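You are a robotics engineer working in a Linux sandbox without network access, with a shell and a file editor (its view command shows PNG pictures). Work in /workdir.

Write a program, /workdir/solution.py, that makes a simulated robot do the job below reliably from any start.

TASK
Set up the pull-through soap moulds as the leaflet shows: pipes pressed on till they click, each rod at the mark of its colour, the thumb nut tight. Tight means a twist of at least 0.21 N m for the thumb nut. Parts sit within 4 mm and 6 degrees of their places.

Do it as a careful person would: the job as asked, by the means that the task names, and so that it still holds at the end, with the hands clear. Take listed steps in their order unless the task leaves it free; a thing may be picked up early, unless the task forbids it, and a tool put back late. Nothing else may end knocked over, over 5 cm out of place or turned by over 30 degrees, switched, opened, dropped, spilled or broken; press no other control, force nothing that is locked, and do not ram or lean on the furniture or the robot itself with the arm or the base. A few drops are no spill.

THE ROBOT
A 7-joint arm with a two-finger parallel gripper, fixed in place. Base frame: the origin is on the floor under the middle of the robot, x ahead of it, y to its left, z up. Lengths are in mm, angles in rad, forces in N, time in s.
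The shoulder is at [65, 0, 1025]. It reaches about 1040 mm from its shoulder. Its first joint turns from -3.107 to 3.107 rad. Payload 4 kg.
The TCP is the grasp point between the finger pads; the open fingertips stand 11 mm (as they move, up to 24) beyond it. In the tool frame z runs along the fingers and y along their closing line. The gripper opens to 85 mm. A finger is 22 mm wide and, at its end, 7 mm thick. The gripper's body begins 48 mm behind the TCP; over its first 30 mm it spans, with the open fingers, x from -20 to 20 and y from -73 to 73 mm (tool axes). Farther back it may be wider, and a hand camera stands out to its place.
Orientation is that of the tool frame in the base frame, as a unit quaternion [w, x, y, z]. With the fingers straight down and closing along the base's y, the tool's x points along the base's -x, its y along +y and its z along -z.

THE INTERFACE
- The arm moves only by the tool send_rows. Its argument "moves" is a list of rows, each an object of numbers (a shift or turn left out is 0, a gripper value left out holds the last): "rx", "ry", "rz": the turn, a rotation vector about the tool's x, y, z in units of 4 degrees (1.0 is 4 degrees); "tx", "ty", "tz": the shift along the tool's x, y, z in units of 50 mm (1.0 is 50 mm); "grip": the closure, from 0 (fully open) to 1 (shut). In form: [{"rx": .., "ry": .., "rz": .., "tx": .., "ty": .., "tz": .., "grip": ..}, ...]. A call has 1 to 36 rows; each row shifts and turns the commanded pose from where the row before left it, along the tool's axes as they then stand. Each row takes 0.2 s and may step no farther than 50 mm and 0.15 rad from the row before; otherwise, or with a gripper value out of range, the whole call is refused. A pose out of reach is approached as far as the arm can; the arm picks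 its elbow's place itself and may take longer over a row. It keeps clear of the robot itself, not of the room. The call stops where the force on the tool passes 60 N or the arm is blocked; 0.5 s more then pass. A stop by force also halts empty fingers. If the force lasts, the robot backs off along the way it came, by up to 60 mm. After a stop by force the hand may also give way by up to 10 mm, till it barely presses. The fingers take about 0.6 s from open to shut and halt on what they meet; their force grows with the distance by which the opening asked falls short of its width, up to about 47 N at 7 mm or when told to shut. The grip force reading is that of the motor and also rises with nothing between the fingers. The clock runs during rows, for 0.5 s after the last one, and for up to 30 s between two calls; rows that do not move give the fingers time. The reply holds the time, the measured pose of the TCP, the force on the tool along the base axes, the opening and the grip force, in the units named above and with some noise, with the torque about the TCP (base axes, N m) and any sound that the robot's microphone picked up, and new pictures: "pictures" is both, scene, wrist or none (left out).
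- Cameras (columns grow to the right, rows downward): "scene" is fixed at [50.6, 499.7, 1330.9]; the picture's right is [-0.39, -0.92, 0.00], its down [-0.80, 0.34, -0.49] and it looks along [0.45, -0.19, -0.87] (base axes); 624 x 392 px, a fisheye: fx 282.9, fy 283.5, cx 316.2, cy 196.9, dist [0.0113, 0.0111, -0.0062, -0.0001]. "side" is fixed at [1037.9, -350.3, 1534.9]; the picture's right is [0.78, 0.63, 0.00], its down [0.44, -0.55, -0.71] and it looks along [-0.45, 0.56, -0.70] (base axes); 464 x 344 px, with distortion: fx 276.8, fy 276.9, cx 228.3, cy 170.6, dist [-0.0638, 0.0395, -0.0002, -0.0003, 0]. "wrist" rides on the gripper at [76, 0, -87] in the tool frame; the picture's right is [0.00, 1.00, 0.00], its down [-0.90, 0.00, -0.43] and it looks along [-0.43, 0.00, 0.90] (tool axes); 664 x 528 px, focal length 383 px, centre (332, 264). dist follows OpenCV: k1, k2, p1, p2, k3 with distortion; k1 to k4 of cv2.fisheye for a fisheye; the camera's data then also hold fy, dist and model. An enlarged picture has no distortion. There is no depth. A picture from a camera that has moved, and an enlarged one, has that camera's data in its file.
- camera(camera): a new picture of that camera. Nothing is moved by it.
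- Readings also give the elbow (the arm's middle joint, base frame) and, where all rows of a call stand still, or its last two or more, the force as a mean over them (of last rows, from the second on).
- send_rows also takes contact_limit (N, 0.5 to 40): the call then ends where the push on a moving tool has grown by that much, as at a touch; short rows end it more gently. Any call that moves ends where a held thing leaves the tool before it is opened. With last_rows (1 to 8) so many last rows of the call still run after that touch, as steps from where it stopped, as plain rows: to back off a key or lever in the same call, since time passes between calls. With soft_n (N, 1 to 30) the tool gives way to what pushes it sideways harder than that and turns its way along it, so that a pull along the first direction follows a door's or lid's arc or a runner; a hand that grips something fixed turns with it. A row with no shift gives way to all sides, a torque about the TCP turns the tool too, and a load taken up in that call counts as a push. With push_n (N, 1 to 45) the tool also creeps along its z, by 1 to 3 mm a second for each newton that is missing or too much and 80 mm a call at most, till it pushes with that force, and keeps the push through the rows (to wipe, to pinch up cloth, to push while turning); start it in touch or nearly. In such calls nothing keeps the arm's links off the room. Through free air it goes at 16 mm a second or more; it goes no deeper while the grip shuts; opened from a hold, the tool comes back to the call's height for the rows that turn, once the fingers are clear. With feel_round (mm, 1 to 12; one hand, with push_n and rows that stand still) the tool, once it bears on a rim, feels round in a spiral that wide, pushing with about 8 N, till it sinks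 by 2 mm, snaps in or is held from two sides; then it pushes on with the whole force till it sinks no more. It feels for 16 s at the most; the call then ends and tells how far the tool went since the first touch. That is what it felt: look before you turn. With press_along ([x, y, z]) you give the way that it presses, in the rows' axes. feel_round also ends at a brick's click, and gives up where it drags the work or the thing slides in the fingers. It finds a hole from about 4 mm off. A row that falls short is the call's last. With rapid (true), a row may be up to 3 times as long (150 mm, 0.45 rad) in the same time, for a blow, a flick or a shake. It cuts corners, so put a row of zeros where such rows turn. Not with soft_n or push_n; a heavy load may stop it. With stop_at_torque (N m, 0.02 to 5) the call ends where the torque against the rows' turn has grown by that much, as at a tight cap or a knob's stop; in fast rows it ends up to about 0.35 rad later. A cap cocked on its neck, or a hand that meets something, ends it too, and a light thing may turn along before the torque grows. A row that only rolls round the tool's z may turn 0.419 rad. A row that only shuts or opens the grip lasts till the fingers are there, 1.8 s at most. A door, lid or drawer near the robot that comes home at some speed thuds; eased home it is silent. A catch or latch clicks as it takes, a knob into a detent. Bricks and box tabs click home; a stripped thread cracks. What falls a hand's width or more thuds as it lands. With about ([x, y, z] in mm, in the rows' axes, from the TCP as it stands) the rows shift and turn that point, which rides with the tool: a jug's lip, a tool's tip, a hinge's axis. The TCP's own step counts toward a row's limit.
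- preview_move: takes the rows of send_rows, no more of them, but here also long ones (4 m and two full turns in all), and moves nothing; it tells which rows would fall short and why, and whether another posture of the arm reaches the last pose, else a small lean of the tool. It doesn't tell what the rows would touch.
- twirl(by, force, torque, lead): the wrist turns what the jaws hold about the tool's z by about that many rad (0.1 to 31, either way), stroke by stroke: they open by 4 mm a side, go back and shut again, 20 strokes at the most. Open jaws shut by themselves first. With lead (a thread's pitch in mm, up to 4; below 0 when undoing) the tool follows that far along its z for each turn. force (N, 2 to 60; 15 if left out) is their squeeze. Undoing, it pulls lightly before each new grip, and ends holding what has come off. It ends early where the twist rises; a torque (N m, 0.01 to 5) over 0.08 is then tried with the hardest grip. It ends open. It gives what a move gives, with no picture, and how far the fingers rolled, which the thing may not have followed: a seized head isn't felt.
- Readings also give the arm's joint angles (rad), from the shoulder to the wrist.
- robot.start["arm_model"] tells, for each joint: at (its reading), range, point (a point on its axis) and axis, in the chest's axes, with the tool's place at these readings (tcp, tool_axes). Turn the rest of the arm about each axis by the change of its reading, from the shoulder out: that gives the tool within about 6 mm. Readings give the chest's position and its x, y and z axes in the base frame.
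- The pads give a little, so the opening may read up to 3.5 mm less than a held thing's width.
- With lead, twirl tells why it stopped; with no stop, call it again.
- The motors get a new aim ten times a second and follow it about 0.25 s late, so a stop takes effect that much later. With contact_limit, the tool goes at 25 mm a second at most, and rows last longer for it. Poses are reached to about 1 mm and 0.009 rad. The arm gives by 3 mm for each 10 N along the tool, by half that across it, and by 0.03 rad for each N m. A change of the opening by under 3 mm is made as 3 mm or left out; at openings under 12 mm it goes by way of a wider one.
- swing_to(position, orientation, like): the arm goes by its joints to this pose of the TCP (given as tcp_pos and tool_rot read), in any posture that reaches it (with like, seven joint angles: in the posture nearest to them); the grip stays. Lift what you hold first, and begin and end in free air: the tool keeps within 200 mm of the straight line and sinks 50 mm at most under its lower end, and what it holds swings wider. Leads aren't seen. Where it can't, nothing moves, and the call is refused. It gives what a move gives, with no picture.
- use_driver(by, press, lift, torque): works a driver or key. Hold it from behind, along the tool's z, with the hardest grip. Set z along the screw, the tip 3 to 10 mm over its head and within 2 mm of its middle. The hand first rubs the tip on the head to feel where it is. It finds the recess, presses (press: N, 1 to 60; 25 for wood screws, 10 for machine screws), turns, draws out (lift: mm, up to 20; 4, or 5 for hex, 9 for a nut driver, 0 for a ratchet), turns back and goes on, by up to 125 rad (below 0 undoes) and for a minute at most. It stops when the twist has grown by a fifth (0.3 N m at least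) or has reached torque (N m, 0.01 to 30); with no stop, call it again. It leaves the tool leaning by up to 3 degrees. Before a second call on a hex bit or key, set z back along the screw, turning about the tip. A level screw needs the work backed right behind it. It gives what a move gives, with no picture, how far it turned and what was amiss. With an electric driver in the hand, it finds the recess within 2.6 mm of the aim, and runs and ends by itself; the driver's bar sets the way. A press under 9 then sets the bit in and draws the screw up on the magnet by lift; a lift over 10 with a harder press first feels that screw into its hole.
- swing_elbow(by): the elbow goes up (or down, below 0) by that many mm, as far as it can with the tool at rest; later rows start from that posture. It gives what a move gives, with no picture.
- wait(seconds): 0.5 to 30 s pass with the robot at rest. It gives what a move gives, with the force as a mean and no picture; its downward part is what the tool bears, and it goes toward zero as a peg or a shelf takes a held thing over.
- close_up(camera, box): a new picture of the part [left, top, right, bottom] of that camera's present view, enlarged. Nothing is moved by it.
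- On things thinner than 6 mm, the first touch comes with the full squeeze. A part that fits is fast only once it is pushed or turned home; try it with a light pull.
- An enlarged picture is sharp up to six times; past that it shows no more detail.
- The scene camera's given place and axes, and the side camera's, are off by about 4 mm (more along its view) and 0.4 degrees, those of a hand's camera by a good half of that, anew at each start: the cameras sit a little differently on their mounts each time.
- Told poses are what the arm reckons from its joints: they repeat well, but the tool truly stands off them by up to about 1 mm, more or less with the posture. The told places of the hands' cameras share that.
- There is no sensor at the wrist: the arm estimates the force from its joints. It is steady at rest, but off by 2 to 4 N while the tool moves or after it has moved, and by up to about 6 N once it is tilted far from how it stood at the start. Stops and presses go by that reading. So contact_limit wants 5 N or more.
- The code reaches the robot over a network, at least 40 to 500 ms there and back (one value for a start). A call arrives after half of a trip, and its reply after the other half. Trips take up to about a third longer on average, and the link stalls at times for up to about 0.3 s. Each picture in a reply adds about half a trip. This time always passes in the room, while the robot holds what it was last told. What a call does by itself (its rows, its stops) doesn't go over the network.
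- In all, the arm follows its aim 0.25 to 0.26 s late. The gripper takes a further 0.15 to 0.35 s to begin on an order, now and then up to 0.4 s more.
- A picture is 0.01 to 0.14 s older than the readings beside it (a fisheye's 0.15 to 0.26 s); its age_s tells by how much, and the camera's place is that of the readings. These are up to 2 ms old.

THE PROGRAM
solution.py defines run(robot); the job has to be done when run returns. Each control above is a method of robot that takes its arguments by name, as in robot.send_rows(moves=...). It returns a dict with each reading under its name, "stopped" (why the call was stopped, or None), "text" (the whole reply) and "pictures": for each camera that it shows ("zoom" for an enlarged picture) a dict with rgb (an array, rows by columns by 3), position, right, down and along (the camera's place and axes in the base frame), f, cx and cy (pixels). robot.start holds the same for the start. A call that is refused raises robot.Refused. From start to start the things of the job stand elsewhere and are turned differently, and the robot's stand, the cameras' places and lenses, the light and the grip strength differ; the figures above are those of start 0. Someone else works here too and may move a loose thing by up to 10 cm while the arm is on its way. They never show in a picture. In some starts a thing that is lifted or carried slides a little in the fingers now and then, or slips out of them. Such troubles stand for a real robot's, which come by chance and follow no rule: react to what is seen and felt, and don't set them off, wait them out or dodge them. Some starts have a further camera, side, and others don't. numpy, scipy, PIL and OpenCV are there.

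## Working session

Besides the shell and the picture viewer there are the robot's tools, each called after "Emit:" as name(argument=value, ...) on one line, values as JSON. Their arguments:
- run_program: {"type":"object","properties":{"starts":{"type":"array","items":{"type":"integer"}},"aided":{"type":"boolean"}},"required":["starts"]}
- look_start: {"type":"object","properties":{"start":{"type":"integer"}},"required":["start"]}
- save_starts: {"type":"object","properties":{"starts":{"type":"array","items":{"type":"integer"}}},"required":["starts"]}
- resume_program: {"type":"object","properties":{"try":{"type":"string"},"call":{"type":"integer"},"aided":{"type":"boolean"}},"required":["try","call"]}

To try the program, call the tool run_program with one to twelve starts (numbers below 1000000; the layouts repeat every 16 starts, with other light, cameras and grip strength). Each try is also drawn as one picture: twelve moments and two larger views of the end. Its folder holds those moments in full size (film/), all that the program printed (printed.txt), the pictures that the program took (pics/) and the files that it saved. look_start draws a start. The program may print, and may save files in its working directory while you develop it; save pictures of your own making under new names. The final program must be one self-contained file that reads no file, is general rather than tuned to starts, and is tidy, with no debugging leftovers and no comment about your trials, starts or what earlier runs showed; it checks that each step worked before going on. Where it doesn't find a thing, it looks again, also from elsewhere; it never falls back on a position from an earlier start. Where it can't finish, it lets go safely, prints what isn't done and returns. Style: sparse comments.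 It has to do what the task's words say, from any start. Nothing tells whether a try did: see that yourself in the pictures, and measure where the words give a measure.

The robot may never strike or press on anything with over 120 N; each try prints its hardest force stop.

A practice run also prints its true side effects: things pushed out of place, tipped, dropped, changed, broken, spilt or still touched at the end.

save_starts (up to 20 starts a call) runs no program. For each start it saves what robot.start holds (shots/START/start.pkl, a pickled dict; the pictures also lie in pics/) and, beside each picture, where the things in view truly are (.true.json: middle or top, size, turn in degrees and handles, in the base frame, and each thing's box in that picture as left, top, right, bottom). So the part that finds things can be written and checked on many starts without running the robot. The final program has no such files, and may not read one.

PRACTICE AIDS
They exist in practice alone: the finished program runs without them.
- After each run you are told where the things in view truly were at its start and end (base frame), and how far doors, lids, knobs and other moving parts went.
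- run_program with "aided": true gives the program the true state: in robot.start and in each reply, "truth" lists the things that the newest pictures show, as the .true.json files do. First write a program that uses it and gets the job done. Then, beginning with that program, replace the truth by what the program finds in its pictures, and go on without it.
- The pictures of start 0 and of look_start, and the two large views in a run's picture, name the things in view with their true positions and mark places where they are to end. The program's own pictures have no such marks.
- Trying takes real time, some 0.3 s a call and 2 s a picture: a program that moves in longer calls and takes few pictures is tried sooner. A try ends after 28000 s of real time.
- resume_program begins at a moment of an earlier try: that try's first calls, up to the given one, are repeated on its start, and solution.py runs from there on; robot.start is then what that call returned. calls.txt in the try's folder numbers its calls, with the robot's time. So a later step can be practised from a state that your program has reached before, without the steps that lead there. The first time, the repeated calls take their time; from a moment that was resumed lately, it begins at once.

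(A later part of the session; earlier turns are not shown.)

```bash
cd /workdir && cat src/e_plan.py
```

```text
# ---------------------------------------------------------------- choosing grips

PLAY = 13.0
BACK_OFF = 80.0
DRAG = 70.0
SPARE = 2.0
COMFORTABLE = 3.0

# Holds, the best first: pitch of the fingers against the axis, height on the axis, depth of the tips past that.
HOLDS = {
    "bung": [(p, 14.5, 4) for p in (0, 12, 24)] + [(p, 10, d) for p in (45, 60, 90, 135, 120) for d in (6, 0)]
            + [(p, 10, 2) for p in (180, 160)],
    "pipe": [(p, 104, 12) for p in (0, 8, 16)] + [(p, 94, 12) for p in (45, 35, 55, 70, 90, 110, 125)]
            + [(p, z, d) for d in (12, 7, 4) for p in (90, 75, 105) for z in (60, 88, 108)],
    "rod": [(p, 128, 14) for p in (0, 10, 20, 30)] + [(p, 118, d) for p in (52, 45, 62) for d in (10, 5)]
           + [(p, z, d) for p in (52, 62, 97, 75, 115, 130) for z, d in ((72, 4), (50, 6), (35, 4))],
    "yoke": [(p, 6, 4) for p in (0, 8, 20, 35)],
    "nut": [(p, 14, d) for p in (0, 15, 30, 45, 60, 90, 120, 135) for d in (6, 3, 0)]
           + [(150, z, 0) for z in (13, 12, 11)] + [(p, 12, 3) for p in (180, 160)],
}
RAISING_HOLDS = {"bung": (45, 10, 6), "pipe": (45, 94, 12), "rod": (52, 72, 4), "yoke": (35, 6, 4), "nut": (45, 14, 3)}
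FITTING_PITCH = {"bung": 7, "pipe": 10, "rod": 35, "yoke": 10, "nut": 7}
RAISING_PITCH = 66

# Where a part ends on the stand: off the middle, up, and how far above that it first meets something.
SEATS = {"bung": (SOCKET_RING, SOCKET_FLOOR, 6), "pipe": (SOCKET_RING, 36, 12), "rod": (SOCKET_RING, 48, 108),
         "yoke": (0, 156, 41), "nut": (0, 168, 15)}


def hold(kind, pitch, height, depth):
    """The part's poses in the hand, with the camera on either side; on a stem it has to face the disc."""
    width = width_at(kind, height)
    hand = (shift(22 * (kind == "yoke"), 0, height) @ spin("y", np.radians(pitch)) @ spin("x", np.pi)
            @ shift(z=depth - fingertip(width)))
    return [inv(hand @ spin("z", a)) for a in ((0,) if width == STEM and pitch < RAISING_PITCH else (np.pi, 0))]


def width_at(kind, height):
    return STEM if kind == "rod" and height < 100 else WIDTHS[kind]


def width_in(kind, in_hand):
    return width_at(kind, apply(inv(in_hand), UP * 18)[2])


def pitch_of(in_hand):
    return 180 - tilt(in_hand)


def likenesses(kind, frame):
    """Frames in which the part looks the same."""
    if kind == "yoke":
        return [frame @ spin("z", a) for a in THIRDS]
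    return [squared(frame) @ spin("z", a) for a in np.radians(np.arange(0, 360, 10))]


def nearest_like(kind, goal, frame):
    if kind == "yoke":
        return min(likenesses(kind, goal), key=lambda f: norm(f[:3, :3] - frame[:3, :3]))
    return goal @ pose(levelled(inv(goal) @ frame)[:3, :3])


def strain(q):
    return ((q / JOINT_ROOM) ** 6).sum() + 0.1 * q[6] ** 2 + 0.3 * q[2] ** 2 + 0.2 * q[4] ** 2 + np.exp(-4 * q[3])


class Planner:
    def __init__(self, room):
        self.room = room

    def stance(self, thing, frames, in_hand, rise=30.0, near=None, spare=SPARE):
        """The best pose of the tool, and its cost, with the thing in the hand and in one of the frames.

        spare: room that a plan keeps in hand for what the thing's true place and hold will differ by.
        """
        room, width = self.room, width_in(thing.kind, in_hand)
        cloud = room.obstacles(but=[thing])
        options = []
        for frame in frames:
            tool = frame @ inv(in_hand)
            q = room.posture(tool) if tool[2, 2] < -0.4 and abs(tool[2, 1]) < 0.7 else None
            if q is not None:
                cost = strain(q) + 6 * abs(tool[2, 1]) * (abs(frame[2, 2]) < 0.9)
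                options.append((cost + (0 if near is None else 8 * norm((tool - near)[:3, :3])), tool))
        best = None
        for cost, tool in sorted(options, key=lambda o: o[0]):
            if best and best[0] < cost:
                break
            path = [shift(z=z) @ tool for z in np.linspace(10, rise, 4)]
            path += [tool @ shift(z=-z) for z in (30, 55, BACK_OFF)]
            if any(room.posture(shift(z=2 * spare) @ path[k]) is None for k in (3, -1)):
                continue
            if min(room.tip_room(tool, w, thing) for w in (width, width + PLAY)) < spare - 0.8:
                continue
            gap = min(room.clearance(t, width + PLAY, cloud) for t in path)
            if gap > spare + 1.5 and room.clearance(tool, width + PLAY, cloud) > spare - 0.5:
                best = min(best or (np.inf,), (cost + 3 * max(1 - gap / 14, 0), tool), key=lambda o: o[0])
        return best

    def at_seat(self, thing, seat, in_hand, spare=SPARE):
        if seat is not None and pitch_of(in_hand) < FITTING_PITCH[thing.kind] + 3:
            return self.stance(thing, likenesses(thing.kind, seat), in_hand, SEATS[thing.kind][2] + 25, spare=spare)

    def rests(self, thing, lying):
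        """Frames for setting the thing down on free wood, upright or with its top towards the robot."""
        kind = thing.kind
        size = LENGTHS[kind] / 2 if lying else norm(SKINS[kind][:, :2], axis=1).max()
        for place in self.room.free_places(size + 14, thing):
            for turn in np.radians([180, 135, 225, 90, 270] if lying else [0]):
                lean = np.radians(lying * (97 if kind == "rod" else 90))
                frame = spin("z", bearing(place) + turn) @ spin("y", lean) @ shift(z=-LENGTHS[kind] / 2)
                yield shift(*place - UP * apply(frame, SKINS[kind])[:, 2].min()) @ frame

    def at_rest(self, thing, in_hand, lying, spare=SPARE):
        """The frame to set the thing down in, so that it is easy to take again, and the tool's pose for it."""
        if not lying and pitch_of(in_hand) > RAISING_PITCH:
            return None
        kind = thing.kind
        next_holds = hold(kind, *(RAISING_HOLDS[kind] if lying else HOLDS[kind][0]))
        options = []
        for frame in self.rests(thing, lying):
            frames = frames_of(kind, frame)
            onward = [s[0] for s in (self.stance(thing, frames, h) for h in next_holds) if s]
            stance = onward and self.stance(thing, likenesses(kind, frame), in_hand, spare=spare)
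            if stance:
                options.append((max(stance[0], min(onward)), frame, stance[1]))
                if options[-1][0] < COMFORTABLE:
                    break
        return min(options, key=lambda o: o[0])[1:] if options else None

    def grasps(self, thing, seat):
        """Holds that let the thing be fitted; else stood up; else laid down handier; else just moved."""
        frames = frames_of(thing.kind, thing.frame)

        @functools.cache
        def takes(how):
            stances = [(self.stance(thing, frames, in_hand), in_hand) for in_hand in hold(thing.kind, *how)]
            return sorted(((*stance, in_hand) for stance, in_hand in stances if stance), key=lambda s: s[0])

        for limit, ends_well in ((FITTING_PITCH[thing.kind], lambda h: self.at_seat(thing, seat, h)),
                                 (RAISING_PITCH, lambda h: self.at_rest(thing, h, False)),
                                 (155, lambda h: self.at_rest(thing, h, True)),
                                 (np.inf, lambda h: True)):
            for easy, how in itertools.product((True, False), HOLDS[thing.kind]):
                for cost, tool, in_hand in takes(how) if how[0] < limit else ():
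                    if (cost < COMFORTABLE) == easy and ends_well(in_hand):
                        yield tool, in_hand

    def grasp(self, thing, seat):
        """The best grasp, or a later one once that has failed repeatedly."""
        grasps = list(itertools.islice(self.grasps(thing, seat), thing.failures // 2 + 1))
        return grasps[thing.failures // 2 % len(grasps)] if grasps else None

    def blocker(self, thing, seat, loose):
        """A neighbour that leaves no room to take the thing, and can be taken itself."""
        for other in sorted(loose, key=lambda t: norm(t.middle - thing.middle))[:4]:
            if other is not thing and self.grasp(other, None):
                other.lost = True
                freed = self.grasp(thing, seat)
                other.lost = False
                if freed:
                    return other

    def drag(self, thing):
        """For a low thing that can't be gripped: the shut fingers' pose on its top, and the way to free wood."""
        room, cloud, top = self.room, self.room.obstacles(but=[thing]), thing.cloud()[:, 2].max()
        places = room.free_places(SPANS[thing.kind], thing)
        if thing.kind in ("rod", "yoke") or top > room.level + 80 or not places:
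            return None
        rolls = abs(thing.frame[2, 2]) < 0.5
        across = np.arctan2(thing.frame[0, 2], -thing.frame[1, 2])
        ways = heading(across + np.radians(np.arange(0, 360, 90 if rolls else 45)))
        gains = ways @ unit(places[0] - thing.middle) * np.resize((1, 0.4 if rolls else 1), len(ways))
        for way in ways[np.argsort(-gains)[:(gains > 0).sum()]]:
            moved = thing.at(shift(*35 * way) @ thing.frame)
            if (distance(SOLIDS[thing.kind], apply(inv(moved.frame), cloud)) < 1
                    or room.wall_room(moved.cloud()) < 10 or room.inland(moved.middle) < 70):
                continue
            spot = np.r_[(thing.middle - 14 * rolls * way)[:2], top + 5]
            for lean, turn, roll in itertools.product(range(0, 76, 15), (0, 30, -30, 60, -60), (0, 180, 90, -90)):
                tool = hand_pose(spot, bearing(spot) + np.radians(turn), lean, roll) @ shift(z=-fingertip(0))
                path = [shift(*far * way - 6 * UP) @ tool for far in (0, DRAG / 2, DRAG)]
                path += [t @ shift(z=-BACK_OFF) for t in (shift(z=8) @ tool, shift(*DRAG * way) @ tool)]
                if all(room.posture(t) is not None and room.clearance(t, 0, cloud) > 5 for t in path):
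                    return tool, way


def frames_of(kind, frame):
    """A pipe may be taken either way up."""
    ends = [frame, frame @ shift(z=LENGTHS[kind]) @ spin("x", np.pi)] if kind == "pipe" else [frame]
    return [f for end in ends for f in likenesses(kind, end)]
```

```bash
cd /workdir && cat src/d_eyes.py
```

```text
# ---------------------------------------------------------------- looking

DOUBTFUL, SURE, CERTAIN, PLAIN = 0.3, 0.47, 0.58, 0.66
SWEEPS = ((500, 26, 20), (560, 40, 30), (380, 15, 10), (850, 45, 20))


def marks_match(frame, marks, views):
    return sum(hue_share(views, apply(frame @ spin("z", a), MARK_POINTS), (c,)) for a, c in zip(THIRDS, marks))


class Eyes:
    """Takes pictures with the hand camera and keeps the room up to date."""

    def __init__(self, arm):
        self.arm, self.room, self.lens = arm, arm.room, Lens()
        picture = arm.robot.camera(camera="wrist")["pictures"]["wrist"]
        self.mount = inv(arm.tool) @ camera_of(picture)
        self.focal, self.size = picture["f"], np.array(picture["rgb"].shape[1::-1])
        self.marks = None

    def look(self, points=None):
        """A picture, enlarged round the points if there are any."""
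        arm, size = self.arm, self.size
        if points is None:
            picture = arm.robot.camera(camera="wrist")["pictures"]["wrist"]
        else:
            local = apply(inv(arm.tool @ self.mount @ self.lens.error), points)
            pixels = local[:, :2] / np.maximum(local[:, 2:], 1) * self.focal + size / 2
            low, high = np.clip(pixels.min(0) - 25, 0, size), np.clip(pixels.max(0) + 25, 0, size)
            half = size * max(((high - low) / size).max(), 0.3) / 2
            middle = np.clip((low + high) / 2, half, size - half)
            frame = np.r_[middle - half, middle + half].round().astype(int).tolist()
            picture = arm.robot.close_up(camera="wrist", box=frame)["pictures"]["zoom"]
        view = View(picture, arm.tool, arm.opening, self.lens)
        for thing in (self.room.leaflet, arm.held):
            if thing and not thing.lost:
                view.cover(thing.cloud())
        return view

    def face(self, point, away, lean, roll=0):
        """Aims the camera at the point, past what the hand holds, as nearly as the arm can; tells whether it could."""
        arm = self.arm
        sight = self.mount @ spin("y", 0.42 if arm.held else 0)
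        options = itertools.product((0, -30, 30, -60, 60), (0, 12, -12, 24), (0, -35, 35), (0, 15, -15, 30))
        for turn, more, rolled, nearer in sorted(options, key=lambda o: norm(np.divide(o, (30, 12, 35, 13)))):
            tool = hand_pose(point, bearing(point) + np.radians(turn), lean + more, roll + rolled)
            tool = shift(*(point - apply(tool @ sight, UP * away * (1 - nearer / 100)))) @ tool
            if self.room.posture(tool) is not None and arm.passable([tool], self.room.obstacles([arm.held]), 25):
                try:
                    arm.hover(tool)
                    arm.go(tool)
                    return True
                except NoWay:
                    continue
        return False

    def look_round(self, point, away):
        """Slanting views of the point from three sides."""
        return [self.look() for lean, roll in ((0, 0), (30, 80), (30, -80)) if self.face(point, away, lean, roll)]

    def sweep(self, radius, lean, first):
        """Pictures along an arc, to both sides as far as the bench goes."""
        foot = np.r_[SHOULDER[:2], self.room.level]
        views = []
        for start, step in ((first, 20), (first - 20, -20)):
            for azimuth in range(start, 111 if step > 0 else -91, step):
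                if not self.face(foot + radius * heading(np.radians(azimuth)), 490, lean):
                    continue
                views.append(self.look())
                ahead = np.outer(np.arange(250, 900, 20), heading(np.radians(azimuth + step))).reshape(-1, 3)
                if azimuth * step > 0 and hue_share(views, foot + ahead, ("wood",)) < 0.05:
                    break
        return views

    def place(self, thing, frame, views):
        """Notes where a thing is; what is fitted to the stand goes with the stand."""
        if thing is self.room.stand and self.marks:
            turns = [frame @ spin("z", a) for a in THIRDS]
            frame = max(turns, key=lambda f: marks_match(f, self.marks, views)) if thing.lost else frame
            frame = shift(z=self.room.level - frame[2, 3]) @ frame
            for part in self.room.parts:
                if part.fitted:
                    part.frame = frame @ inv(thing.frame) @ part.frame
        thing.frame, thing.lost = frame, False

    def find(self, like, views, spots, hints=(), propped=False):
        """Searches the views for the lost things of that sort; those in doubt get a closer look."""
        room = self.room
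        lost = [t for t in (room.stand, room.leaflet, *room.parts) if t.lost and t.name == like.name]
        if not views:
            return
        if like.kind in WIDTHS:
            spots = spots[norm((spots - SHOULDER)[:, :2], axis=1) < FARTHEST]
        if not room.stand.lost:
            spots = np.vstack([spots, spots[norm((spots - room.stand.middle)[:, :2], axis=1) < 95] + 20 * UP])
        for _ in range(2):
            seen = len(views)
            matches = lost and search(like.kind, like.colour, views, spots, room.things, len(lost), hints, propped)
            for match in matches:
                if DOUBTFUL < match.score < CERTAIN and like.kind in WIDTHS:
                    closer = self.look_round(match.middle, 360)
                    if not closer:
                        continue
                    views += closer
                    fit(match, closer, room.things)
                    match.score = merit_of(match, closer, room.things)
                if match.score > SURE:
                    self.place(lost.pop(0), match.frame, views)
            if len(views) == seen:
                break

    def survey(self):
        room = self.room
        views = []
        for sweep in SWEEPS:
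            views += self.sweep(*sweep)
            room.spots = bench_spots(views, room.level)
            self.find(room.leaflet, views, room.spots[::3])
            if not room.leaflet.lost:
                for view in views:
                    view.cover(room.leaflet.cloud())
            self.find(room.stand, views, room.spots)
            if room.stand.lost:
                continue
            if not self.marks:
                self.map_bench(views)
                room.unknown = room.unknown if room.leaflet.lost else 170.0
                self.calibrate(views)
            self.map_bench(views)
            for part in {t.name: t for t in room.parts}.values():
                self.find(part, views, room.spots)
            if not any(t.lost for t in (room.leaflet, *room.parts)):
                break
        if room.stand.lost:
            raise Trouble("the stand is not in sight")
        room.unknown = 0.0

    def map_bench(self, views):
        """Bare wood, flat things, the front edge, and walls along the other three."""
        room = self.room
        room.spots[:, 2] = room.level
        spots = room.spots[(room.spots[:, :2] % 8 == 0).all(1)]
        room.bare = spots[hue_share(views, spots[:, None], ("wood",)) > 0.5]
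        room.flats = np.array([box(x - 7, x + 7, y - 7, y + 7, z - 20, z + height)
                               for height, hue in ((BOARD, "blue"), (22, "purple"))
                               for x, y, z in spots[hue_share(views, spots[:, None], (hue,)) > 0.6]]).reshape(-1, 8)
        corners = cv2.boxPoints(cv2.minAreaRect(spots[:, :2].astype(np.float32)))
        middles = (corners + np.roll(corners, 1, 0)) / 2
        inward = unit(corners.mean(0) - middles)
        edges = np.c_[inward, (inward * middles).sum(1)]
        front = np.argmin(edges @ (*SHOULDER[:2], -1))
        room.front, room.walls = edges[front], np.delete(edges, front, 0)

    def calibrate(self, views):
        """Fits the camera's true place on the hand to the stand seen from all round, and reads its marks."""
        stand = self.room.stand
        views = views[:]
        for lean, roll in ((0, -110), (25, -90), (25, 0), (40, 0), (25, 90), (0, 110)):
            if self.face(stand.middle + UP * 20, 370, lean, roll):
                views.append(self.look(stand.cloud()))
        results = []
        for depth in (0, -5, 5):
            self.lens.error = shift(z=depth)
            trial = stand.at(shift(z=-depth) @ stand.frame)
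            support, _ = refine(trial, views, slack=FLAT, reaches=(6, 5, 4, 3, 2, 1.5, 1, 1), lens=self.lens)
            results.append((support, trial, self.lens.error))
        _, best, self.lens.error = max(results, key=lambda r: r[0])
        marks = max(itertools.permutations(COLOURS), key=lambda marks: marks_match(best.frame, marks, views))
        if best.score < SURE or marks_match(best.frame, marks, views) < 2:
            self.lens.error, stand.lost = np.eye(4), True
            raise Trouble("the stand could not be measured")
        stand.frame, self.room.level, self.marks = best.frame, best.frame[2, 3], marks

    def recognise(self, thing, frame, views, slack):
        """The thing as the views show it near that frame, if they do; within the slack if that will do."""
        others = self.room.others(thing)
        trial = thing.at(levelled(frame) if tilt(frame) < 4 else frame)
        count = fit(trial, views, others, slack)
        if thing.kind != "stand":
            free = thing.at(frame)
            free_count = fit(free, views, others)
            if trial.score < 0.9 * free.score:
                trial, count = free, free_count
        if count > 25 and trial.score > (SURE if hue_match(trial, views, others) > 0.4 else PLAIN):
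            return trial

    def confirm(self, thing):
        """Measures afresh where the thing is. One that doesn't show counts as lost, unless just found there."""
        views = [self.look()]
        seen = self.recognise(thing, thing.frame, views, SLIDING)
        trusted, thing.steady = thing.steady, False
        if seen:
            self.place(thing, seen.frame, views)
        elif not trusted:
            thing.lost = True
            raise Trouble(f"the {thing.name} is not where it was")

    def has_left(self, thing, view):
        """Whether the view plainly shows the thing's place without it."""
        others, eye = self.room.others(thing), view.camera[:3, 3]
        in_view = len(view.visible(thing, others)[0]) / len(outline(thing.kind, thing.frame, eye)[0])
        if in_view < (0.3 if thing.kind == "stand" else 0.6) or norm(thing.middle - eye) > 520:
            return False
        trial = thing.at(thing.frame)
        refine(trial, [view], others, FLAT)
        return trial.score * (0.5 + hue_match(trial, [view], others)) < 0.5

    def review(self, things):
        """Marks those of the things as lost that the camera sees to have been moved."""
        view = self.look()
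        moved = [t for t in things if not t.steady and self.has_left(t, view)]
        for thing in moved[:1] if self.room.stand in moved else moved:
            thing.lost = True
            self.room.stand.lost |= bool(thing.fitted)
        if moved:
            raise Trouble(f"the {moved[0].name} is not where it was")

    def seek(self, thing, hints, thorough):
        """Looks for a lost thing, first about its last place and then all over the bench."""
        room, before = self.room, thing.middle
        last = np.r_[before[:2], room.level]
        room.unknown = max(LENGTHS[t.kind] for t in (room.stand, *room.parts) if t.lost) + 20
        try:
            views = self.look_round(last + UP * (90 if hints else 30), 440) if thing.frame[2, 3] else []
            near = room.spots[norm(room.spots - last, axis=1) < 250]
            self.find(thing, views, near, [thing.frame, *hints])
            for sweep in SWEEPS if thorough else SWEEPS[:1]:
                if thing.lost:
                    views += self.sweep(*sweep)
                    if sweep is SWEEPS[-1]:
                        room.spots = bench_spots(views, room.level)
                        self.map_bench(views)
                    self.find(thing, views, room.spots)
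                    self.find(thing, views, near, propped=True)
        finally:
            room.unknown = 0.0
        thing.sought = thing.lost
        thing.steady = norm(thing.middle - before) < 5

    def in_fingers(self):
        """Measures how the held thing sits in the hand; tells whether it could be made out."""
        arm, thing = self.arm, self.arm.held
        view = self.look(thing.cloud())
        pads = shift(z=fingertip(arm.opening) - 8)
        slack, others = (6, 0.5, 6, 1, 10, 1), self.room.others(thing)

        def tried(in_hand, thorough):
            trial = thing.at(arm.tool @ in_hand)
            if thorough:
                fit(trial, [view], others, slack, arm.tool @ pads)
            else:
                refine(trial, [view], others, slack, arm.tool @ pads, (4, 2))
            return trial

        best = tried(arm.in_hand, True)
        for xs, zs, angles, enough in (([0], [0], (-12, -6, 6, 12), 0.8),
                                       ((-5, 0, 5), (-4, 3, 10), range(-30, 31, 6), 0.6)):
            if best.score < enough:
                slid = [tried(pads @ shift(x, 0, z) @ spin("y", np.radians(a)) @ inv(pads) @ arm.in_hand, False)
                        for x in xs for z in zs for a in angles]
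                slid = sorted(slid, key=lambda t: -t.score)[:len(xs) + 1]
                rival = max((tried(inv(arm.tool) @ t.frame, True) for t in slid), key=lambda t: t.score)
                best = rival if rival.score > 1.03 * best.score else best
        thing.score = best.score
        if best.score > SURE:
            arm.in_hand, thing.frame = inv(arm.tool) @ best.frame, best.frame
        return best.score > SURE
```

```bash
cd /workdir && cat src/f_job.py
```

```text
# ---------------------------------------------------------------- the job

SLOTS = [(kind, socket) for kind, (out, *_) in SEATS.items() for socket in range(3 if out else 1)]
THREAD = 8.0
TIGHTEN = 0.4


class Job:
    def __init__(self, robot):
        self.room = Room()
        self.arm = Arm(robot, self.room)
        self.eyes = Eyes(self.arm)
        self.planner = Planner(self.room)
        self.tight = False

    def undone(self):
        return [slot for slot in SLOTS if not any(t.fitted == slot for t in self.room.parts)]

    def seat(self, kind, socket):
        out, up, _ = SEATS[kind]
        return self.room.stand.frame @ spin("z", THIRDS[socket]) @ shift(out, 0, up)

    def loose(self):
        return [t for t in self.room.parts if not (t.fitted or t.lost or t is self.arm.held)]

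    def uncovered(self):
        """The fitted parts that nothing has been put on yet."""
        fitted = [t for t in self.room.parts if t.fitted]
        return [t for t in fitted if not any(
            SLOTS.index(o.fitted) > SLOTS.index(t.fitted) and (o.fitted[1] == t.fitted[1] or not SEATS[o.kind][0])
            for o in fitted)]

    def on_stand(self, thing):
        return norm((thing.cloud() - self.room.stand.middle)[:, :2], axis=1).min() < 100

    # Taking and setting down

    def approach(self, tool):
        """Goes to the pose, and looks on the way down whether anything has been moved."""
        self.arm.hover(tool)
        self.eyes.review([self.room.stand, *self.loose(), *self.uncovered()])
        self.arm.go(tool)

    def close_on(self, thing, tool, in_hand):
        arm = self.arm
        width = width_in(thing.kind, in_hand)
        thing.failures += 1
        arm.grip(FULL_OPEN if width > 30 else 60)
        self.approach(tool @ shift(z=-BACK_OFF))
        self.eyes.confirm(thing)
        stance = self.planner.stance(thing, frames_of(thing.kind, thing.frame), in_hand, near=tool, spare=0)
        if not stance or norm((stance[1] - tool)[:3, :3]) > 0.45:
            raise Trouble(f"the {thing.name} lies otherwise than it seemed")
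        tool = stance[1]
        arm.grip(width + PLAY)
        arm.go(tool @ shift(z=-BACK_OFF + 20))
        if not arm.line(tool, 5, contact_limit=7):
            if norm((arm.tool - tool)[:3, 3]) > 4:
                self.back_off()
                raise Trouble(f"the fingers met something at the {thing.name}")
            arm.line(arm.tool @ shift(z=-1))
        arm.grip(0)
        if not max(width - 4, 1) < arm.opening < width + 2.5:
            self.let_go(width)
            raise Trouble(f"the fingers missed the {thing.name}")
        arm.held, arm.in_hand = thing, in_hand

    def pick(self, thing, tool, in_hand):
        arm = self.arm
        self.close_on(thing, tool, in_hand)
        low = arm.aim
        if not arm.line(shift(z=30) @ low, 5, contact_limit=20) and arm.tool[2, 3] < low[2, 3] + 15:
            arm.line(low, 5)
            self.let_go()
            raise Trouble(f"the {thing.name} is held fast")
        self.check_hold()
        thing.failures = 0

    def check_hold(self):
        thing = self.arm.held
        if not self.eyes.in_fingers():
            self.put_away()
            raise Trouble(f"the {thing.name} could not be made out in the hand")

    def line_up(self, goal, height):
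        """Brings the held thing to that height over the goal; the arm's own error is mended in part."""
        arm, thing = self.arm, self.arm.held
        want = shift(z=height) @ nearest_like(thing.kind, goal, thing.frame)
        tool = want @ inv(arm.in_hand)
        if norm((want - thing.frame)[:3, :3]) > 0.07 and not self.planner.stance(
                thing, [shift(z=-height) @ want], arm.in_hand, height, near=tool, spare=0):
            raise Trouble(f"the {thing.name} sits askew in the hand")
        arm.line(blend(tool, want @ inv(thing.frame) @ arm.aim, 0.4), 3)

    def height_over(self, goal):
        return (self.arm.tool @ self.arm.in_hand)[2, 3] - goal[2, 3]

    def lower(self, goal, to, step):
        """Lowers the held thing till it is that high over the goal or touches; gives its height."""
        self.arm.line(shift(z=to - self.height_over(goal)) @ self.arm.aim, step, contact_limit=6)
        return self.height_over(goal)

    def back_off(self):
        self.arm.line(self.arm.aim @ shift(z=-BACK_OFF), 12)

    def let_go(self, width=None):
        arm = self.arm
        arm.held = None
        arm.grip((width or arm.opening + 0.5) + PLAY)
        self.back_off()

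    def set_down(self):
        """Stands the held thing on free wood, or lays it there if the hold doesn't allow that."""
        arm, thing, room = self.arm, self.arm.held, self.room
        rest = (self.planner.at_rest(thing, arm.in_hand, lying=False, spare=0)
                or self.planner.at_rest(thing, arm.in_hand, lying=True, spare=0))
        if not rest:
            return self.put_away()
        goal, tool = rest
        self.approach(shift(z=30) @ tool)
        for height in (15, 6):
            self.check_hold()
            self.line_up(goal, height)
        if self.lower(goal, -4, 1.0) > 4:
            room.bare = room.bare[norm((room.bare - thing.middle)[:, :2], axis=1) > 30]
            arm.line(shift(z=30) @ arm.aim, 6)
            raise Trouble(f"the place for the {thing.name} is not free")
        self.let_go()
        settled = thing.at(nearest_like(thing.kind, goal, thing.frame))
        thing.frame = shift(*(thing.middle - settled.middle)[:2]) @ settled.frame
        self.eyes.confirm(thing)

    def put_away(self):
        """Lowers the held thing by touch alone onto free wood, however it sits in the hand, and lets go."""
        arm, thing, room = self.arm, self.arm.held, self.room
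        for place in room.free_places(SPANS[thing.kind] + 12, thing) + room.free_places(45, thing):
            turn = spin("z", bearing(place) - bearing(thing.middle))
            tool = pose((turn @ arm.aim)[:3, :3], place + turn[:3, :3] @ (arm.aim[:3, 3] - thing.middle))
            tool = shift(z=50 - room.headroom(tool, arm.opening, arm.load)) @ tool
            with contextlib.suppress(NoWay):
                arm.hover(tool)
                arm.go(tool)
                break
        arm.line(shift(z=3 - room.headroom(arm.aim, arm.opening)) @ arm.aim, 5, contact_limit=6)
        thing.lost = True
        self.let_go()

    def drag(self, thing, tool, way):
        """Rolls or slides the thing a little way under the shut fingertips."""
        arm, over = self.arm, shift(z=8) @ tool
        thing.failures += 1
        arm.grip(0)
        self.approach(over @ shift(z=-BACK_OFF))
        if arm.line(over, 5, contact_limit=7):
            if not arm.line(shift(z=-12) @ tool, 2, contact_limit=6):
                arm.line(shift(z=-3) @ arm.aim)
            arm.line(shift(*DRAG * way) @ arm.aim, 5, contact_limit=25)
            self.rise(12)
        thing.lost = True
        self.back_off()
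        arm.grip(FULL_OPEN)

    # Fitting

    def insert(self, slot, tool):
        arm, thing = self.arm, self.arm.held
        entry = SEATS[thing.kind][2]
        self.approach(shift(z=entry + 25) @ tool)
        self.eyes.confirm(self.room.stand)
        seat = self.seat(*slot)
        for height in (entry + 10, entry + 3):
            self.check_hold()
            self.line_up(seat, height)
        arm.heard = ""
        if thing.kind == "pipe" and not thing.clicked:
            self.sink(seat, entry, 6)
            self.press()
        else:
            self.sink(seat, entry, THREAD + 2 if thing.kind == "nut" else 2.5)
        self.finish(slot)

    def finish(self, slot):
        thing = self.arm.held
        if thing.kind == "nut":
            self.screw(self.seat(*slot))
        self.let_go(WIDTHS[thing.kind])
        self.check_seat(thing, slot)

    def sink(self, seat, entry, enough):
        """Lowers the held thing into its seat, feeling round wherever it is held up."""
        arm = self.arm
        if self.lower(seat, entry - 9, 1.0) < entry - 7 and entry > 8:
            self.lower(seat, -4, 4.0)
        for _ in range(3):
            if self.height_over(seat) < enough:
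                return
            arm.push(9, 0.4, feel_round=3)
            if self.height_over(seat) > enough:
                self.lower(seat, -4, 3.0)
        if self.height_over(seat) > enough + 1.5:
            arm.line(shift(z=entry + 20 - self.height_over(seat)) @ arm.aim, 8)
            raise Trouble(f"the {arm.held.name} would not go in")

    def press(self):
        """Presses the pipe on, harder and harder till it clicks."""
        arm, pipe, start = self.arm, self.arm.held, self.arm.aim
        for force in (20, 28, 35, 41, 45, 45, None):
            if force:
                arm.push(force)
            else:
                arm.line(shift(z=-16) @ arm.aim, 1.5)
            arm.line(shift(z=arm.tool[2, 3] - start[2, 3]) @ start, 3)
            pipe.clicked = "snap" in arm.heard or "click" in arm.heard
            if pipe.clicked:
                return

    def screw(self, seat):
        """Runs the nut down and tightens it, till the twist is there twice over."""
        arm = self.arm
        height = min(self.height_over(seat), THREAD)
        home = pose(arm.aim[:3, :3], seat[:3, 3] + UP * inv(hold("nut", *HOLDS["nut"][0])[0])[2, 3])
        arm.held, self.tight = None, False
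        for _ in range(8):
            stopped = arm.twirl(12, TIGHTEN)
            height -= arm.reply.get("fingers rolled", 0) * PITCH / (2 * np.pi)
            if stopped and height > THREAD - 3:
                arm.twirl(-5, TIGHTEN)
                height = min(height + 1, THREAD)
            elif stopped and arm.twirl(2, TIGHTEN):
                self.tight = True
                return
            if arm.opening < WIDTHS["nut"] + 5:
                arm.grip(WIDTHS["nut"] + PLAY)
            arm.line(shift(z=max(height - 1, 0)) @ home, 3, contact_limit=8)

    def check_seat(self, thing, slot):
        """One close picture will do if it agrees; else views from all round decide."""
        eyes, seat = self.eyes, self.seat(*slot)
        placed = nearest_like(thing.kind, seat, thing.frame)
        for thorough in (False, True):
            views = eyes.look_round(apply(seat, UP * 30), 380) if thorough else [eyes.look()]
            seen = views and eyes.recognise(thing, placed, views, FLAT)
            if seen:
                off, sight = seen.middle - thing.at(placed).middle, unit(seen.middle - views[0].camera[:3, 3])
                doubt = 0 if thorough else sight * np.clip(off @ sight, -2.5, 2.5)
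                if norm(off - doubt) < (3.5 if thorough else 2.5) and tilt(seen.frame) < 5:
                    thing.frame, thing.lost = placed, False
                    return self.accept(thing, slot)
        thing.frame, thing.lost = (seen.frame, False) if seen else (thing.frame, True)
        raise Trouble(f"the {thing.name} is not seated")

    def accept(self, thing, slot):
        if thing.kind == "pipe" and not thing.clicked:
            raise Trouble("the pipe has not clicked")
        if thing.kind == "nut" and not self.tight:
            raise Trouble("the nut is not tight")
        thing.fitted = slot

    # Deciding what to do next

    def seek_lost(self, wanted):
        """Finds again what has been moved or dropped; a part may well have fallen into a seat."""
        room = self.room
        for thing in (room.stand, *room.parts):
            if thing.lost and thing.fitted:
                slot, thing.fitted, thing.steady = thing.fitted, (), True
                self.check_seat(thing, slot)
                return True
            needed = thing is room.stand or thing in wanted and all(t.lost for t in wanted)
            if thing.lost and (needed or not thing.sought):
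                seats = [self.seat(*slot) for slot in SLOTS if slot[0] == thing.kind]
                self.eyes.seek(thing, seats if self.on_stand(thing) else [], needed)
                if thing.lost and needed:
                    raise GivenUp(f"the {thing.name} is nowhere in sight")
                return True

    def doubt(self, slot):
        """Has the missing parts, and those that the slot rests on, looked for again."""
        for thing in self.uncovered():
            thing.lost |= thing.fitted[1] == slot[1] or not SEATS[slot[0]][0]
        for thing in self.room.parts:
            thing.sought = thing.steady = False

    def sits_in(self, thing, slot, higher=0.0):
        off = thing.middle - thing.at(self.seat(*slot)).middle
        return norm(off - UP * np.clip(off[2], 0, higher)) < 3.5 and tilt(thing.frame) < 5

    def take_one_of(self, things, seat):
        """Takes one of the things, or else makes room for that."""
        planner = self.planner
        for thing in things:
            grasp = (thing.failures % 6 < 5 or self.on_stand(thing)) and planner.grasp(thing, seat)
            if grasp:
                return self.pick(thing, *grasp)
        for thing in things:
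            blocker = thing.failures < 5 and planner.blocker(thing, seat, self.loose())
            if blocker:
                return self.pick(blocker, *planner.grasp(blocker, None))
            drag = not self.on_stand(thing) and planner.drag(thing)
            if drag:
                return self.drag(thing, *drag)
        things[0].lost = True
        things[0].failures += 1
        raise Trouble(f"there is no room to take the {things[0].name}")

    def advance(self, slot):
        """Takes the next step towards having that part in place."""
        arm, (kind, socket) = self.arm, slot
        colour = self.eyes.marks[socket] if kind == "rod" else ""
        wanted = [t for t in self.room.parts if (t.kind, t.colour) == (kind, colour) and not t.fitted]
        if self.seek_lost(wanted):
            return
        seat = self.seat(*slot)
        strays = [t for t in self.loose() if self.on_stand(t) and t not in wanted and t.failures < 6]
        if arm.held:
            stance = arm.held in wanted and not strays and self.planner.at_seat(arm.held, seat, arm.in_hand, 0)
            return self.insert(slot, stance[1]) if stance else self.set_down()
        if strays:
            return self.take_one_of(strays, None)
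        wanted = [t for t in wanted if not t.lost]
        for thing in wanted:
            if self.sits_in(thing, slot) and (kind in ("bung", "rod", "yoke") or thing.clicked):
                return self.accept(thing, slot)
            grasp = kind == "nut" and self.sits_in(thing, slot, THREAD) and self.planner.grasp(thing, seat)
            if grasp:
                self.close_on(thing, *grasp)
                return self.finish(slot)
        wanted.sort(key=lambda t: (not self.on_stand(t), t.failures // 3, abs(t.frame[2, 2]) < 0.9))
        self.take_one_of(wanted, seat)

    def begin(self):
        self.rise(1130 - self.arm.aim[2, 3])
        for _ in range(3):
            try:
                return self.eyes.survey()
            except Trouble as trouble:
                print(trouble)
        raise GivenUp("the bench could not be surveyed")

    def do(self):
        self.begin()
        steps = dict.fromkeys(SLOTS, 0)
        while self.undone():
            slot = self.undone()[0]
            steps[slot] += 1
            if steps[slot] > 40:
                raise GivenUp(f"the {slot[0]} could not be fitted")
            if steps[slot] % 12 == 0:
                self.doubt(slot)
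            try:
                self.advance(slot)
            except Slipped as trouble:
                print(trouble)
                self.rise(60)
                self.arm.grip(FULL_OPEN)
            except (Trouble, self.arm.robot.Refused) as trouble:
                print(trouble)

    def rise(self, by):
        self.arm.line(within_reach(shift(z=by) @ self.arm.aim), 15)

    def withdraw(self):
        for _ in range(3):
            with contextlib.suppress(Trouble, self.arm.robot.Refused):
                if self.arm.held:
                    self.put_away()
        self.arm.held = None
        self.rise(80)
        self.arm.grip(FULL_OPEN)


def run(robot):
    job = Job(robot)
    try:
        job.do()
        print("Done: pipes clicked on, rods at their marks, yoke on, thumb nut tight.")
    except Exception as reason:
        print(f"Stopped: {reason}. Not done:", ", ".join(kind for kind, _ in job.undone()))
    finally:
        job.withdraw()
```

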